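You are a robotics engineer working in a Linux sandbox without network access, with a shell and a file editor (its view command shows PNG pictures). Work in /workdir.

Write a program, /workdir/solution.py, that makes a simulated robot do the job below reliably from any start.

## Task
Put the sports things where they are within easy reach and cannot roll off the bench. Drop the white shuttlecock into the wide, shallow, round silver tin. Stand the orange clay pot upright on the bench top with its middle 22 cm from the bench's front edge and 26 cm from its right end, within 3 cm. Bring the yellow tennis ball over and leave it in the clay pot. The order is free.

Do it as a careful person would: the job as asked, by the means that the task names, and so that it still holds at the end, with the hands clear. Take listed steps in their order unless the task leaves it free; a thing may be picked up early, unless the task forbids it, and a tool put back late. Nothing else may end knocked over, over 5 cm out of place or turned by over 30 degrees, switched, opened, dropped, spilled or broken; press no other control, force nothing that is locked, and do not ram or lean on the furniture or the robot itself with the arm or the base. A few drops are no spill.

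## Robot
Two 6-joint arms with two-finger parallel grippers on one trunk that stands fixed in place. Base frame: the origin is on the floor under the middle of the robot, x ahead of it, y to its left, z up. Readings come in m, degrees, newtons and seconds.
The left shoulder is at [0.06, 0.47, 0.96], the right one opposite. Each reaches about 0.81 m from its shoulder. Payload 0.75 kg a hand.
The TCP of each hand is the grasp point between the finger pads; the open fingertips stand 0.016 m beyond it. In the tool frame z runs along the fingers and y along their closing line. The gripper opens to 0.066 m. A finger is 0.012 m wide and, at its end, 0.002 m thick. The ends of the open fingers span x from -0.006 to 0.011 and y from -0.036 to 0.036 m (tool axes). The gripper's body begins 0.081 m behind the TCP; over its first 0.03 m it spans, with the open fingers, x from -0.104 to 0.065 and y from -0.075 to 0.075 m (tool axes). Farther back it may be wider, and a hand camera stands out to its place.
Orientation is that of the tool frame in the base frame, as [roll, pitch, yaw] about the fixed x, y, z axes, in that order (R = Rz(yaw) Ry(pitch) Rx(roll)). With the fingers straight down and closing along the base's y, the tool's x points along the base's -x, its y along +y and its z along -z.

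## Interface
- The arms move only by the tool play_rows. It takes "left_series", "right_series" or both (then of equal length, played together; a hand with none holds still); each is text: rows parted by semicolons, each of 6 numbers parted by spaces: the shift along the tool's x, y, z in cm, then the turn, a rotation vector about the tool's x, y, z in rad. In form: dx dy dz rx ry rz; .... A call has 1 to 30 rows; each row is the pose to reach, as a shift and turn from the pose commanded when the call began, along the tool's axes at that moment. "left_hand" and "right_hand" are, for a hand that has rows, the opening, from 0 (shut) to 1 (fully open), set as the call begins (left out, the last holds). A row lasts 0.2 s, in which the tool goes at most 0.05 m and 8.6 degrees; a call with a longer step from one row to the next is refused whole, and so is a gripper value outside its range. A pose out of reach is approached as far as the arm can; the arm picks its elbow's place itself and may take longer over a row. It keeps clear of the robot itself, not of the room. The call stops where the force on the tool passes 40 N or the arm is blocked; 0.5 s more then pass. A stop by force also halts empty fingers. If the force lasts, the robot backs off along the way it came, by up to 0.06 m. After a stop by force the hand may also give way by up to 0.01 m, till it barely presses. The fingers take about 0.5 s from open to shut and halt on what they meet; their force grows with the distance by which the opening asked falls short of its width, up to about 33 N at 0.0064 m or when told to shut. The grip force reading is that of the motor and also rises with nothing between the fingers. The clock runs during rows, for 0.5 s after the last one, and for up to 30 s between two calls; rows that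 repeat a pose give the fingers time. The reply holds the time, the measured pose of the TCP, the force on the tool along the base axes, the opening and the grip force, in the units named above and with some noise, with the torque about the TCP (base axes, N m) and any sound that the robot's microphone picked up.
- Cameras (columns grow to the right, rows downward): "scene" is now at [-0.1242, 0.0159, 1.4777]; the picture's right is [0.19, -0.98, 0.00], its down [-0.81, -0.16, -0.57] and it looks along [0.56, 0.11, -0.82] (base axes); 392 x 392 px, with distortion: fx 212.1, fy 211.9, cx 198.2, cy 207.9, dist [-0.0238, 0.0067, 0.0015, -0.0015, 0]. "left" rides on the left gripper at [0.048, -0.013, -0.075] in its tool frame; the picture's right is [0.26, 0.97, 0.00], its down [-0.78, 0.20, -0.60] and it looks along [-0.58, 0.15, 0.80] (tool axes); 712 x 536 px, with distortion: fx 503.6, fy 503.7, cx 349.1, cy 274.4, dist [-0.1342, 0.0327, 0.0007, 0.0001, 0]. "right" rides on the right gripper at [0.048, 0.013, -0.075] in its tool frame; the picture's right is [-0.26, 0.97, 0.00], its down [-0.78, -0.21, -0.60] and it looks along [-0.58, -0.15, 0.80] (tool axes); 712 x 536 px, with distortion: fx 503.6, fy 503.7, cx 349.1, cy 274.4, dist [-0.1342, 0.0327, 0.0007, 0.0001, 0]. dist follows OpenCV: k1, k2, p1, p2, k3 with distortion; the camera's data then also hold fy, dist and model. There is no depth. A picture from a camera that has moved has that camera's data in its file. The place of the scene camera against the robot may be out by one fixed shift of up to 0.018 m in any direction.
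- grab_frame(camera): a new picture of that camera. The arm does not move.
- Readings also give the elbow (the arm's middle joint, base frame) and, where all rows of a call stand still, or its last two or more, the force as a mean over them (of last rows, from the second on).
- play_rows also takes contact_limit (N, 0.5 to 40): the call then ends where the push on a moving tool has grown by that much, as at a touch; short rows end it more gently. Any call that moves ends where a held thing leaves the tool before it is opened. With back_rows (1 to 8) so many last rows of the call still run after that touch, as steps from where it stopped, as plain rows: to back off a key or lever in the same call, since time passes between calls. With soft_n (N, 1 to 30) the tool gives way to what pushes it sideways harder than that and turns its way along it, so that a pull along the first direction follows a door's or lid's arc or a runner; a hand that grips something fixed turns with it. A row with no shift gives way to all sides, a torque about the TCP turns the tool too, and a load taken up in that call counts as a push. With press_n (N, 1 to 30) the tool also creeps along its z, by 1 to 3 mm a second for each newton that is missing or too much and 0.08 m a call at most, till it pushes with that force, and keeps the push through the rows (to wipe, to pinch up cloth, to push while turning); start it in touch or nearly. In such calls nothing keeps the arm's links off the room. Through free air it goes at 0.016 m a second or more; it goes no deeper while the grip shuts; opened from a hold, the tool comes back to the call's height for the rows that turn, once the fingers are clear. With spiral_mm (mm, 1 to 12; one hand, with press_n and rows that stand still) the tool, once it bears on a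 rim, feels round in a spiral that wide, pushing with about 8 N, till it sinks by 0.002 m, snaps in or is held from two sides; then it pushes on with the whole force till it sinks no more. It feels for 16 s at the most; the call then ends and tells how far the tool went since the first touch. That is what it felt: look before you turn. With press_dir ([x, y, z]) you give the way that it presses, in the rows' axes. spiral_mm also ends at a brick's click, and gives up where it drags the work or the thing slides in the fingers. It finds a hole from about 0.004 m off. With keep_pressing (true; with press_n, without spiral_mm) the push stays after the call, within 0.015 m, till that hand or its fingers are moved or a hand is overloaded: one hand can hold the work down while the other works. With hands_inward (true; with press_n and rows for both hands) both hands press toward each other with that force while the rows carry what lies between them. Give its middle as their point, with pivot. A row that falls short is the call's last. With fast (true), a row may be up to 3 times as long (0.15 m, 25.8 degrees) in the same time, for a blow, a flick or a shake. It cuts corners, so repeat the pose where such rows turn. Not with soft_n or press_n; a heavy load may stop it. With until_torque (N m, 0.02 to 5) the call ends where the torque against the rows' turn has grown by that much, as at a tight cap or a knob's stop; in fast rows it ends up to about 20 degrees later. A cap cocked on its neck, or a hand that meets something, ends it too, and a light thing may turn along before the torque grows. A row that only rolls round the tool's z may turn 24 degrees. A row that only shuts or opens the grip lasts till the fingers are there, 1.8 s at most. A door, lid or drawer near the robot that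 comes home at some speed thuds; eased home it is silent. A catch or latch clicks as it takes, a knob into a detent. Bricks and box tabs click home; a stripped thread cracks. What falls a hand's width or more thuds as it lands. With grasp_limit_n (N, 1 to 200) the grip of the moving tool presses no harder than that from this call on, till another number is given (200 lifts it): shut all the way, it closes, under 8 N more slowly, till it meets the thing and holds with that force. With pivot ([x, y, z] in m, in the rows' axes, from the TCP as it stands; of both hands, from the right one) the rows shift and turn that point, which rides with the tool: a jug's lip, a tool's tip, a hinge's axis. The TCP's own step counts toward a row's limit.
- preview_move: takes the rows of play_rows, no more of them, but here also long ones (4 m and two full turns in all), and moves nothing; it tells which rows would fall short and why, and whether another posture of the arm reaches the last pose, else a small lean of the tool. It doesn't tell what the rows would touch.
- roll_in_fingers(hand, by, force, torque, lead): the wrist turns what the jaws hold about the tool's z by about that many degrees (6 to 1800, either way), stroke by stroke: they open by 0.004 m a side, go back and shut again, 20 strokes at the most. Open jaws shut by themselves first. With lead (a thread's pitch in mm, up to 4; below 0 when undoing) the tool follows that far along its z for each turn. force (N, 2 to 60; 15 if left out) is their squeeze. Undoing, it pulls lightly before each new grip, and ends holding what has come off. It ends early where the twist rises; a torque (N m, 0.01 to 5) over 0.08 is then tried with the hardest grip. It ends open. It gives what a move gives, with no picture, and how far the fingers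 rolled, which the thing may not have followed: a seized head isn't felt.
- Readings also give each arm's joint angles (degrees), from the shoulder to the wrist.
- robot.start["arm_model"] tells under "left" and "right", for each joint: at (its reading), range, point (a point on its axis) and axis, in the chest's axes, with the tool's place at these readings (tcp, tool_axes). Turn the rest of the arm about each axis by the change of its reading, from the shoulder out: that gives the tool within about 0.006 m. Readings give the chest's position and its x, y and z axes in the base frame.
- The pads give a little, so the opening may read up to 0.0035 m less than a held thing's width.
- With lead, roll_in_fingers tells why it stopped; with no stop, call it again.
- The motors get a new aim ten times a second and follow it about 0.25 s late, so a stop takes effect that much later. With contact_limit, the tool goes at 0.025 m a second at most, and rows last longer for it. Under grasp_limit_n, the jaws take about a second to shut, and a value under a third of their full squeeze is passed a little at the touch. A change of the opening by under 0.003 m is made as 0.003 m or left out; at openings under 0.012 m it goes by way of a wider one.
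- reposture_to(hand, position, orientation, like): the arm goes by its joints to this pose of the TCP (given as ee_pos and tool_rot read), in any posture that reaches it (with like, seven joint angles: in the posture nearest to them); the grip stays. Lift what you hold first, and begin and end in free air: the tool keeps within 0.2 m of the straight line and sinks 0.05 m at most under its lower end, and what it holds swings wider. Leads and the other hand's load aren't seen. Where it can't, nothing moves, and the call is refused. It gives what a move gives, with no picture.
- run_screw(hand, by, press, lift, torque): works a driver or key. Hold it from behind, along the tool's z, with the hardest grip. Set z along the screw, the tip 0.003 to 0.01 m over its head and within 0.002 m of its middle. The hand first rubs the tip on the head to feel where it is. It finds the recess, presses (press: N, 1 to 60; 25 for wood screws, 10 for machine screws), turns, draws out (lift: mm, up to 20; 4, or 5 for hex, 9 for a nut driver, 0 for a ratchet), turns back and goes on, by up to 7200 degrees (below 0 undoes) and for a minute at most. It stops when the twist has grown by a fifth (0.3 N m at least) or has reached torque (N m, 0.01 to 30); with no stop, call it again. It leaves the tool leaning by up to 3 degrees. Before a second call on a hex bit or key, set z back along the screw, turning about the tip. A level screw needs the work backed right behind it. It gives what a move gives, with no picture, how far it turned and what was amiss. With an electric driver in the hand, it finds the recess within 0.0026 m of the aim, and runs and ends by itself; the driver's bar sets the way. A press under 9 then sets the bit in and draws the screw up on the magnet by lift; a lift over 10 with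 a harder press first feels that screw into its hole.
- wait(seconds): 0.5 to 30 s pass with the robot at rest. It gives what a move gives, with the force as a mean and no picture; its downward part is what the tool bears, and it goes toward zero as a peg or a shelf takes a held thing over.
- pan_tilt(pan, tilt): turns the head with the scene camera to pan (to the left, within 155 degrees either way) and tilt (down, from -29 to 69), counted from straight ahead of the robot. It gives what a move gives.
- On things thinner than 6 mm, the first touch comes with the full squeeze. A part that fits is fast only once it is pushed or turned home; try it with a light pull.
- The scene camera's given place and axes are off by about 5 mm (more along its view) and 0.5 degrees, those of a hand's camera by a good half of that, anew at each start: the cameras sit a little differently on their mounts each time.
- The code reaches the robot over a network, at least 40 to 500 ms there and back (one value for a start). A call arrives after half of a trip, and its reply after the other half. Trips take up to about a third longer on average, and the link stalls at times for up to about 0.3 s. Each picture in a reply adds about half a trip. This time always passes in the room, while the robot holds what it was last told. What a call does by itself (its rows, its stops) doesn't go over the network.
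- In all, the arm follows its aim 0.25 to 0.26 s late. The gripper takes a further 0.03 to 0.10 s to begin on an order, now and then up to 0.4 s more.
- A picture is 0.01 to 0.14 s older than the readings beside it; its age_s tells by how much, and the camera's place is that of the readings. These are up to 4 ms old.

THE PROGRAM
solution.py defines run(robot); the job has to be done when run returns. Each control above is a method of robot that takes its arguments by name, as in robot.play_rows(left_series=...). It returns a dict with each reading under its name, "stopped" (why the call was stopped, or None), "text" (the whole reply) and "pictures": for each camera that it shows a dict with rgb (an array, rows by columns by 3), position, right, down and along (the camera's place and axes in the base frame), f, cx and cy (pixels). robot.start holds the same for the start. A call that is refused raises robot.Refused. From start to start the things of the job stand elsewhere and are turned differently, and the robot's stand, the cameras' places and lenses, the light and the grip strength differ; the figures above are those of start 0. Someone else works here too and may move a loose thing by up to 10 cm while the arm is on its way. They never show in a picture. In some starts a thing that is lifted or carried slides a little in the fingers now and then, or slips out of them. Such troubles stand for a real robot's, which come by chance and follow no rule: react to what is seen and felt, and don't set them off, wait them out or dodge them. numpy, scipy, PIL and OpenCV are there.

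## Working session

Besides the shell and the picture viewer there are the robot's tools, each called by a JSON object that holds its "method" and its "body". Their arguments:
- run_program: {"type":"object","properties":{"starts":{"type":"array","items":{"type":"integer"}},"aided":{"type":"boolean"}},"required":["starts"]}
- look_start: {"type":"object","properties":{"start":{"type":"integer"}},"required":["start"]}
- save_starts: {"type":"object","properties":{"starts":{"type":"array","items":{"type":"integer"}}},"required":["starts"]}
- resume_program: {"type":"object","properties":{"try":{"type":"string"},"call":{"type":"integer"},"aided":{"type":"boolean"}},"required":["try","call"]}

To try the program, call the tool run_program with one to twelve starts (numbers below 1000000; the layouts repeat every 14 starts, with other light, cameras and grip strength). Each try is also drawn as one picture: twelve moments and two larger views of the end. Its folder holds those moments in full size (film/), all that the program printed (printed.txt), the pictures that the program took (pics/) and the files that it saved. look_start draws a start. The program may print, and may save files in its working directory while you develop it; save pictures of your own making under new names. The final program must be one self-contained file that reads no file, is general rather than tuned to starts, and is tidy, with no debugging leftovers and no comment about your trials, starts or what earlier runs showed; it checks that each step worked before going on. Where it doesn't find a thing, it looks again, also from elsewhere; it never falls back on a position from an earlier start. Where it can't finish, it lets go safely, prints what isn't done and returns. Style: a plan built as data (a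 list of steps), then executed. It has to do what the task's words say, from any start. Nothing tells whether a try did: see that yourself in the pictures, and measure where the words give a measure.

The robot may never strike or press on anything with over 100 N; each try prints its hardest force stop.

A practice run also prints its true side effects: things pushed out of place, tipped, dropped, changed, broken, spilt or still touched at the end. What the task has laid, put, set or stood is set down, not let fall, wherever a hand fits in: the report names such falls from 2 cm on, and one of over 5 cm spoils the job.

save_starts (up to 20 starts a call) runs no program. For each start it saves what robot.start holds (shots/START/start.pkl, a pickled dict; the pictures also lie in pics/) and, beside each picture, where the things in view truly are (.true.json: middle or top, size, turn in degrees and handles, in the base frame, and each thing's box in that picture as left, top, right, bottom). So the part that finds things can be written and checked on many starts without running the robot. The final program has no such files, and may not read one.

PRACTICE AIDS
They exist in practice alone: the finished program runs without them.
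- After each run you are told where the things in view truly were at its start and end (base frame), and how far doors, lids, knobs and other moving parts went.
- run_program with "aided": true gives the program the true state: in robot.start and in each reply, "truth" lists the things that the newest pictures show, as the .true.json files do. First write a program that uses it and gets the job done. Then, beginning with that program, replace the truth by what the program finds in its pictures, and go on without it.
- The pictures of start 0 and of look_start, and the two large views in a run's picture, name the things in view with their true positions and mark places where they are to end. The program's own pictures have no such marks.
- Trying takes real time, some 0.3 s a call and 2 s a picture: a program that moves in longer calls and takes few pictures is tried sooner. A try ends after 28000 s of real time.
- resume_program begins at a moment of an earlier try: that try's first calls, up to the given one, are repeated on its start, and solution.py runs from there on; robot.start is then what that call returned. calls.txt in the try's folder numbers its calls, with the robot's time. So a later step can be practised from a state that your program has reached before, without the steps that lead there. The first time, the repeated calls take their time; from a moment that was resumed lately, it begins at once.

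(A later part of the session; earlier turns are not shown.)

```bash
cd /workdir && grep -n "has been moved" solution.py; sed -n 667,1082p solution.py
```

```text
597:        # What is carried up rises first, so that it also clears a vessel that has been moved into its way.
900:        """Brings a hand to where it sees the thing well, following it if it has been moved."""
920:                raise Setback(f"the {other.name} has been moved")
# ------------------------------------------------------------------------------------- the job

@dataclass(frozen=True)
class Step:
    """Put a thing into a vessel, or stand it at a mark: so far from the bench's front edge and right end."""

    thing: Thing
    into: Thing = None
    mark: tuple = None

    def __str__(self):
        return f"{self.thing.name} " + (f"into the {self.into.name}" if self.into else "onto its mark")


PLAN = [
    Step(SHUTTLECOCK, into=TIN),
    Step(POT, mark=(0.22, 0.26)),
    Step(BALL, into=POT),
]
MARK_TOLERANCE = 0.013
ATTEMPTS = 7  # for each step
HEAD_POSES = [(0, 48), (-18, 54), (30, 45)]  # pan and tilt
LOOKOUTS = [("right", [0.42, -0.36, 1.15], 80), ("left", [0.42, 0.42, 1.15], -80), ("left", [0.36, 0.4, 1.15], 45)]
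BETWEEN_THE_ARMS = np.array([0.32, 0.0, BENCH_HEIGHT])
TILTS = range(0, 51, 5)
SWINGS = range(-75, 76, 15)
# The stops on the way into a grip: how far short of it, and how exactly along the tool's axes. The camera
# looks again at each. The ball is as wide as the open fingers.
STAGES = {
    SHUTTLECOCK: [(0.09, 0.015), (0.045, 0.005), (0, (0.004, 0.004, 0.003))],
    POT: [(0.05, 0.005), (0.02, 0.004), (0, (0.006, 0.006, 0.0025))],
    BALL: [(0.09, 0.015), (0.045, 0.005), (0.024, (0.004, 0.002, 0.005)), (0.016, (0.004, 0.0015, 0.005)), (0, 0.004)],
}
CARRY_GAP = 0.028  # between a carried thing and what it passes over


def grip_pose(body, rotation, wall):
    """The pose that takes the ball round its middle, the pot by its collar, the shuttlecock by its cork."""
    if body.thing is POT:  # the fingertips stay above the ledge inside, on which the pot would hang askew
        return Pose(body.at(0.085) + rotation @ [-0.008, wall * 0.0495, -0.016], rotation)
    point, short = (body.middle, 0.008) if body.thing is BALL else (body.at(0.069), 0.005)
    return Pose(point - rotation @ (PADS + [0, 0, short]), rotation)


def viewing_pose(body, rotation):
    """A pose over all loose things from which the camera sees the body just beyond the fingertips."""
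    height = BENCH_HEIGHT + max(0.145, body.thing.height + 0.09)
    line = rotation @ [-np.sin(np.radians(25)), 0, np.cos(np.radians(25))]
    eye = rotation @ CAMERA
    return Pose(body.middle + line * (height - body.middle[2] + eye[2]) / line[2] - eye, rotation)


def resting_pose(held, rotation, target):
    """The pose that leaves the held thing on the bench at a point, or as deep in a vessel as the fingers fit."""
    body = held.moved(0, rotation)
    if not isinstance(target, Body):
        return Pose(target - [*body.at(0.01)[:2], body.bottom], rotation)
    if target.thing is POT:
        centre = (body.middle + rotation @ [0.004, 0, -0.025]) / 2
        return Pose(target.at(POT.height - 0.007 + 0.018 * norm(rotation[:2, 2])) - centre * [1, 1, 0], rotation)
    gap = 0.003 if body.upright else 0.018
    return Pose(target.at(target.thing.floor + gap) - [*body.middle[:2], body.bottom], rotation)


def hovering_pose(held, rotation, target, gap=CARRY_GAP):
    """The pose over the resting one in which the held thing clears the bench or the vessel's rim."""
    rest = resting_pose(held, rotation, target)
    level = target.at(target.thing.height)[2] if isinstance(target, Body) else target[2]
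    return rest.shifted((level + gap - rest.carry(held).bottom) * UP)


def sight(view, thing, bench, slack=0.0, others=()):
    """The thing as a view of the bench shows it apart from the others, or None.

    The view's height may be out by the slack.
    """
    def free(xy):
        return np.all([bench.holds(xy), *(norm(xy - body.middle[:2]) > body.thing.radius for body in others)], axis=0)

    guess, score = search(view, TIN_MOUTH if thing is TIN else thing, bench.point(0.28, 0.55), 0.65, free)
    if score < thing.least:
        return None
    match = fit_at_rest(view, guess, guess.foot, slack, 0)
    return Body(thing, match.body.foot, match.body.axis) if match.good and match.support > 0.65 else None


def shows_inside(view, thing, vessel):
    grid = np.mgrid[-1:1:0.08, -1:1:0.08].reshape(2, -1).T
    mouth = grid[norm(grid) < 0.85] * vessel.thing.radius
    share = view.covered(thing.colour, vessel.at(vessel.thing.height) + np.c_[mouth, np.zeros(len(mouth))])
    return vessel.upright and share > (0.1 if vessel.thing is TIN else 0.03)  # the tin has glints


class Job:
    def __init__(self, robot, plan):
        self.robot, self.plan = robot, plan
        self.readings = dict(robot.start)
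        self.hands = {side: Hand(robot, side, self.readings) for side in SHOULDERS}
        self.bench = None
        self.sighted = {}  # the things as the head camera shows them
        self.bodies = {}  # the same as the hands find them, or should
        self.within = {}  # the vessel that a thing shows in
        self.put_in = set()  # the things that a hand has let go in their vessels
        self.bias = np.zeros(3)  # from the head camera's places to those of the hands

    # -- looking the bench over

    def obstacles(self, *leaving_out):
        return [body for thing, body in self.bodies.items() if thing not in leaving_out]

    def park(self):
        for side, hand in self.hands.items():
            if norm(hand.pose.position - PARKED[side]) > 0.03:
                hand.travel(Pose(PARKED[side], aimed(0, 0)), self.obstacles(), within=0.02)

    def head_view(self, pan, tilt):
        if norm(np.subtract(self.readings["head pan, tilt"], (pan, tilt))) > 1:
            self.readings.update(self.robot.pan_tilt(pan=pan, tilt=tilt))
        view = View(self.robot.grab_frame(camera="scene")["pictures"]["scene"])
        for hand in self.hands.values():
            hand.hide_in(view, self.bias)
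        return view

    def views(self):
        """Views of the bench, each with its slack: from the head in several poses, then from the hands."""
        for pan, tilt in HEAD_POSES:
            yield self.head_view(pan, tilt), 0.0
        for side, position, yaw in LOOKOUTS if self.bench else []:
            self.hands[side].travel(Pose(np.array(position), aimed(yaw, 0)), self.obstacles(), within=0.02)
            view = self.hands[side].look()
            view.eye -= self.bias
            self.park()
            yield view, 0.015

    def survey(self):
        """Parks the hands and finds the bench and the things, taking further views while some are missing."""
        self.park()
        self.sighted, self.within = {}, {}
        vessels = {step.thing: step.into for step in self.plan if step.into}
        for view, slack in self.views():
            self.bench = self.bench or find_bench(view)
            if not self.bench:
                continue
            shown = {}
            for thing in (*vessels.values(), JUG, *vessels):
                vessel = shown.get(vessels.get(thing))
                inside = vessel and shows_inside(view, thing, vessel)
                if inside:
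                    view.hide(vessel.rings(), margin=1)
                # A glint may look like a thing in a vessel, so one that was not put there is looked for outside.
                body = not (inside and thing in self.put_in) and sight(view, thing, self.bench, slack, shown.values())
                if body:
                    shown[thing] = body
                elif inside:
                    self.within[thing] = vessel.thing
            self.sighted = {thing: body for thing, body in (shown | self.sighted).items() if thing not in self.within}
            self.bodies = {thing: body.moved(self.bias) for thing, body in self.sighted.items()}
            if {*vessels, *vessels.values()} <= {*self.sighted, *self.within}:
                return

    def holds(self, step):
        if step.into:
            return self.within.get(step.thing) is step.into
        body = self.sighted.get(step.thing)
        return bool(body) and body.upright and norm(body.foot[:2] - self.bench.point(*step.mark)) < MARK_TOLERANCE

    # -- choosing how to do it

    def spot(self, from_front, from_right):
        return on_bench(self.bench.point(from_front, from_right) + self.bias[:2])

    def free_spot(self, thing, near):
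        """A place on the bench near the point that is clear of the other things and of the marks."""
        taken = self.obstacles(thing)
        taken += [standing(step.thing, self.spot(*step.mark)) for step in self.plan
                  if step.mark and step.thing is not thing]
        spots = [self.spot(back, left) for back in np.arange(0.09, 0.36, 0.02) for left in np.arange(0.1, 1.0, 0.02)]
        return min(spots, key=lambda spot: 20 * norm(spot - near)
                   + min(crowding(clearance(standing(thing, spot).rings(), taken) - 0.035), 100))

    def choose_rest(self, hand, held, target):
        """The cost and the hand's rotation of the best way to leave the held thing at the target."""
        vessel = target.thing if isinstance(target, Body) else None
        heading = hand.heading(target.foot if vessel else target)
        obstacles = self.obstacles(held.thing, vessel)
        best = (np.inf, None)
        for tilt, swing in product(range(0, 26, 5) if vessel is POT else TILTS, SWINGS):
            rotation = aimed(heading + swing, tilt)
            if held.thing is BALL:
                cost = tilt / 4 + 10 * ramp(tilt, 15, 25) if vessel else tilt / 15
            else:
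                slant = np.degrees(np.arccos(np.clip((rotation @ held.axis)[2], -1, 1)))
                cost = min(slant, abs(slant - 105)) / (5 if vessel else 2)
            cost += abs(swing) / 45
            if cost < best[0]:
                poses = [resting_pose(held, rotation, target), hovering_pose(held, rotation, target)]
                best = min(best, (cost + hand.cost(poses, obstacles, FULL_OPENING), rotation), key=itemgetter(0))
        return best

    def choose_grip(self, body, target, hands):
        """The hand, rotation and wall with which to take the body and bring it to the target, or None."""
        obstacles = self.obstacles(body.thing)
        best = (np.inf, None)
        for hand, tilt, wall in product(hands, TILTS, (-1, 1) if body.thing is POT else (0,)):
            yaws = hand.heading(body.middle) + np.array(SWINGS)
            if not body.upright:
                yaws = np.degrees(np.arctan2(body.axis[1], body.axis[0])) + np.array([0, 180])
            options = []
            for yaw in yaws:
                grip = grip_pose(body, aimed(yaw, tilt), wall)
                poses = [viewing_pose(body, grip.rotation), grip.shifted(-0.045 * grip.pointing), grip,
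                         grip.shifted(0.04 * UP)]
                swing = abs((yaw - hand.heading(body.middle) + 180) % 360 - 180)
                awkward = tilt / 15 + 2 * ramp(tilt, 35, 50) + swing / 45
                options.append((awkward + hand.cost(poses, obstacles, FULL_OPENING), grip))
            cost, grip = min(options, key=itemgetter(0))
            if cost < best[0]:
                cost += self.choose_rest(hand, grip.take(body), target)[0]
                best = min(best, (cost, (hand, grip.rotation, wall)), key=itemgetter(0))
        return best[1]

    # -- taking a thing

    def inspect(self, hand, thing, view):
        """Finds the thing in the hand's view and tells whether it still is as it was thought to be."""
        guess = self.bodies[thing]
        body = hand.find(view, guess)
        if not body:
            raise Setback(f"the {thing.name} does not show where it was")
        self.bodies[thing] = body
        return norm((body.middle - guess.middle)[:2]) < 0.025 and body.axis @ guess.axis > 0.9

    def approach(self, thing, target):
        """Brings a hand to where it sees the thing well, following it if it has been moved."""
        hands = self.hands.values()
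        for _ in range(4):
            choice = self.choose_grip(self.bodies[thing], target, hands)
            if not choice:
                raise Setback(f"no hand can take the {thing.name} where it is")
            hand, rotation, _ = choice
            hands = [hand]
            hand.travel(viewing_pose(self.bodies[thing], rotation), self.obstacles(), within=0.012)
            if self.inspect(hand, thing, hand.look()):
                return choice
        raise Setback(f"the {thing.name} does not stay in one place")

    def watch_others(self, thing):
        """Makes sure that the head shows no other thing of the plan at a new place, where it may be in the way."""
        view = self.head_view(*HEAD_POSES[0])
        for other in [step.thing for step in self.plan if step.thing is not thing and step.thing in self.sighted]:
            last = self.sighted[other]
            body = sight(view, other, self.bench, others=[body for body in self.sighted.values() if body is not last])
            if body and 0.025 < norm((body.middle - last.middle)[:2]) < 0.14:
                raise Setback(f"the {other.name} has been moved")

    def close_in(self, hand, thing, rotation, wall, back, within):
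        """Goes to so far short of the grip, anew if the camera then shows the thing somewhat off."""
        for _ in range(3):
            guess = self.bodies[thing]
            grip = grip_pose(guess, rotation, wall)
            hand.move(grip.shifted(-back * grip.pointing), CARRYING if back > 0.03 else CREEPING, within)
            body = hand.track(hand.look(), guess) if back else guess
            if not body or norm(body.middle - guess.middle) > 0.03:
                break
            self.bodies[thing] = body
            if norm(body.middle - guess.middle) < 0.012:
                return
        raise Setback(f"the {thing.name} is not where the hand came to take it")

    def pick_up(self, thing, target):
        """Takes the thing with a hand that can bring it to the target, and returns that hand."""
        hand, rotation, wall = self.approach(thing, target)
        for back, within in STAGES[thing]:
            self.watch_others(thing)
            self.close_in(hand, thing, rotation, wall, back, within)
        body = self.bodies[thing]
        hand.level = body.bottom - BENCH_HEIGHT
        offset = (body.middle - self.sighted[thing].middle) * [1, 1, 0]
        if norm(offset - self.bias) < 0.03:
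            self.bias = offset
        hand.set_fingers(0, thing.squeeze)
        if not hand.grips(thing):
            raise Setback(f"the fingers missed the {thing.name}")
        hand.held = hand.pose.take(self.bodies.pop(thing))
        self.bodies = {other: self.sighted[other].moved(self.bias + hand.level * UP) for other in self.bodies}
        hand.move(hand.pose.shifted(CARRY_GAP * UP), CREEPING, 0.008)
        hand.check_hold()
        return hand

    # -- leaving it

    def rest_rotation(self, hand, target):
        rotation = self.choose_rest(hand, hand.held, target)[1]
        if rotation is None:
            raise Setback(f"the {hand.held.thing.name} cannot be brought to its place")
        return rotation

    def sight_upright(self, vessel):
        body = sight(self.head_view(*HEAD_POSES[0]), vessel, self.bench)
        return body if body and body.upright else None

    def line_up(self, hand, vessel):
        """Brings the held thing over the vessel, following it if it is moved; returns the hand's rotation."""
        for _ in range(5):
            rotation = self.rest_rotation(hand, self.bodies[vessel])
            hover = hovering_pose(hand.held, rotation, self.bodies[vessel])
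            hand.travel(hover, self.obstacles(), 0.006)
            body = self.sight_upright(vessel)
            if not body:  # the hand may hide it from the head
                aside = min((hover.shifted([0, side, 0]) for side in (-0.12, 0.12)),
                            key=lambda pose: hand.cost([pose], self.obstacles(), hand.width, hand.held))
                hand.travel(aside, self.obstacles(), 0.012)
                body = self.sight_upright(vessel)
            if not body:
                raise Setback(f"the {vessel.name} does not show where it was")
            last, self.sighted[vessel] = self.sighted[vessel], body
            if norm(body.foot - last.foot) < 0.008:
                return rotation
            self.bodies[vessel] = body.moved(self.bias + hand.level * UP)
        raise Setback(f"the {vessel.name} does not stay in one place")

    def put_into(self, hand, vessel):
        rotation = self.line_up(hand, vessel)
        for gap in (0.003, -0.012) if vessel is POT else ():  # the pot leaves the fingers little room
            hand.move(hovering_pose(hand.held, rotation, self.bodies[POT], gap), CREEPING, (0.003, 0.003, 0.006))
            body = hand.track(hand.check_hold(), self.bodies[POT])
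            if not body:
                raise Setback("the clay pot does not show round the ball")
            self.bodies[POT] = body
        if vessel is not POT:
            hand.check_hold()
        hand.lower(resting_pose(hand.held, rotation, self.bodies[vessel]))
        self.put_in.add(hand.held.thing)
        self.let_go(hand)

    def put_down(self, hand, spot):
        target = spot + hand.level * UP
        rotation = self.rest_rotation(hand, target)
        hand.travel(hovering_pose(hand.held, rotation, target), self.obstacles(), 0.004)
        hand.check_hold()
        hand.lower(resting_pose(hand.held, rotation, target))
        self.let_go(hand)

    @staticmethod
    def let_go(hand):
        """Opens the fingers just enough, and draws the hand back and up."""
        held, hand.held = hand.held, None
        hand.set_fingers(FULL_OPENING if held is None else hand.width + 0.024)
        pose = hand.pose
        hand.move(pose.shifted(-0.04 * unit(pose.pointing - UP)), CREEPING, 0.012)
        hand.move(pose.shifted(-0.1 * unit(pose.pointing - 0.3 * UP)), CARRYING, 0.02)
        hand.set_fingers(FULL_OPENING)

    # -- the steps

    def set_aside(self, thing, near):
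        spot = self.free_spot(thing, near)
        self.put_down(self.pick_up(thing, spot), spot)

    def attempt(self, step):
        """Does the step, or what has to come before: clearing its mark, or handing its thing to the other arm."""
        for thing in filter(None, (step.thing, step.into)):
            if thing not in self.bodies:
                raise Setback(f"the {thing.name} is nowhere to be seen")
            if thing.floor and not self.bodies[thing].upright:
                raise Setback(f"the {thing.name} lies on its side")
        target = self.bodies[step.into] if step.into else self.spot(*step.mark)
        for thing in (BALL, SHUTTLECOCK) if step.mark else ():
            if thing in self.bodies and clearance(standing(step.thing, target).rings(), [self.bodies[thing]]) < 0.012:
                return self.set_aside(thing, self.bodies[thing].foot)
        if not self.choose_grip(self.bodies[step.thing], target, self.hands.values()):
            return self.set_aside(step.thing, BETWEEN_THE_ARMS)
        hand = self.pick_up(step.thing, target)
        if step.into:
            return self.put_into(hand, step.into)
        return self.put_down(hand, self.spot(*step.mark))

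    def make_safe(self, hand):
        """Sets down what the hand still holds, at a free spot or else right below, and draws the hand up."""
        for tried in range(4):
            try:
                if hand.held:
                    below = on_bench(hand.pose.carry(hand.held).middle, hand.level)
                    if tried < 2:
                        self.put_down(hand, self.free_spot(hand.held.thing, below))
                        return
                    hand.lower(resting_pose(hand.held, hand.pose.rotation, below))
                if hand.held or hand.width < FULL_OPENING - 0.002 or hand.pose.position[2] < BENCH_HEIGHT + 0.14:
                    self.let_go(hand)
                return
            except Setback as setback:
                print(f"While making the {hand.side} hand safe: {setback}")

    def execute(self):
        """Does the steps that do not hold, until all do or their attempts are spent; returns those left."""
        attempts = dict.fromkeys(self.plan, 0)
        undone = self.plan
        for _ in range((ATTEMPTS + 1) * len(self.plan)):
            try:
                self.survey()
                undone = [step for step in self.plan if not self.holds(step)]
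                step = next((step for step in undone if attempts[step] < ATTEMPTS), None)
                if not step:
                    break
                attempts[step] += 1
                self.attempt(step)
            except Setback as setback:
                print(f"Setback: {setback}")
                for hand in self.hands.values():
                    self.make_safe(hand)
        return undone


def run(robot):
    undone = Job(robot, PLAN).execute()
    print("Not done: " + "; ".join(map(str, undone)) if undone else "All done.")
```

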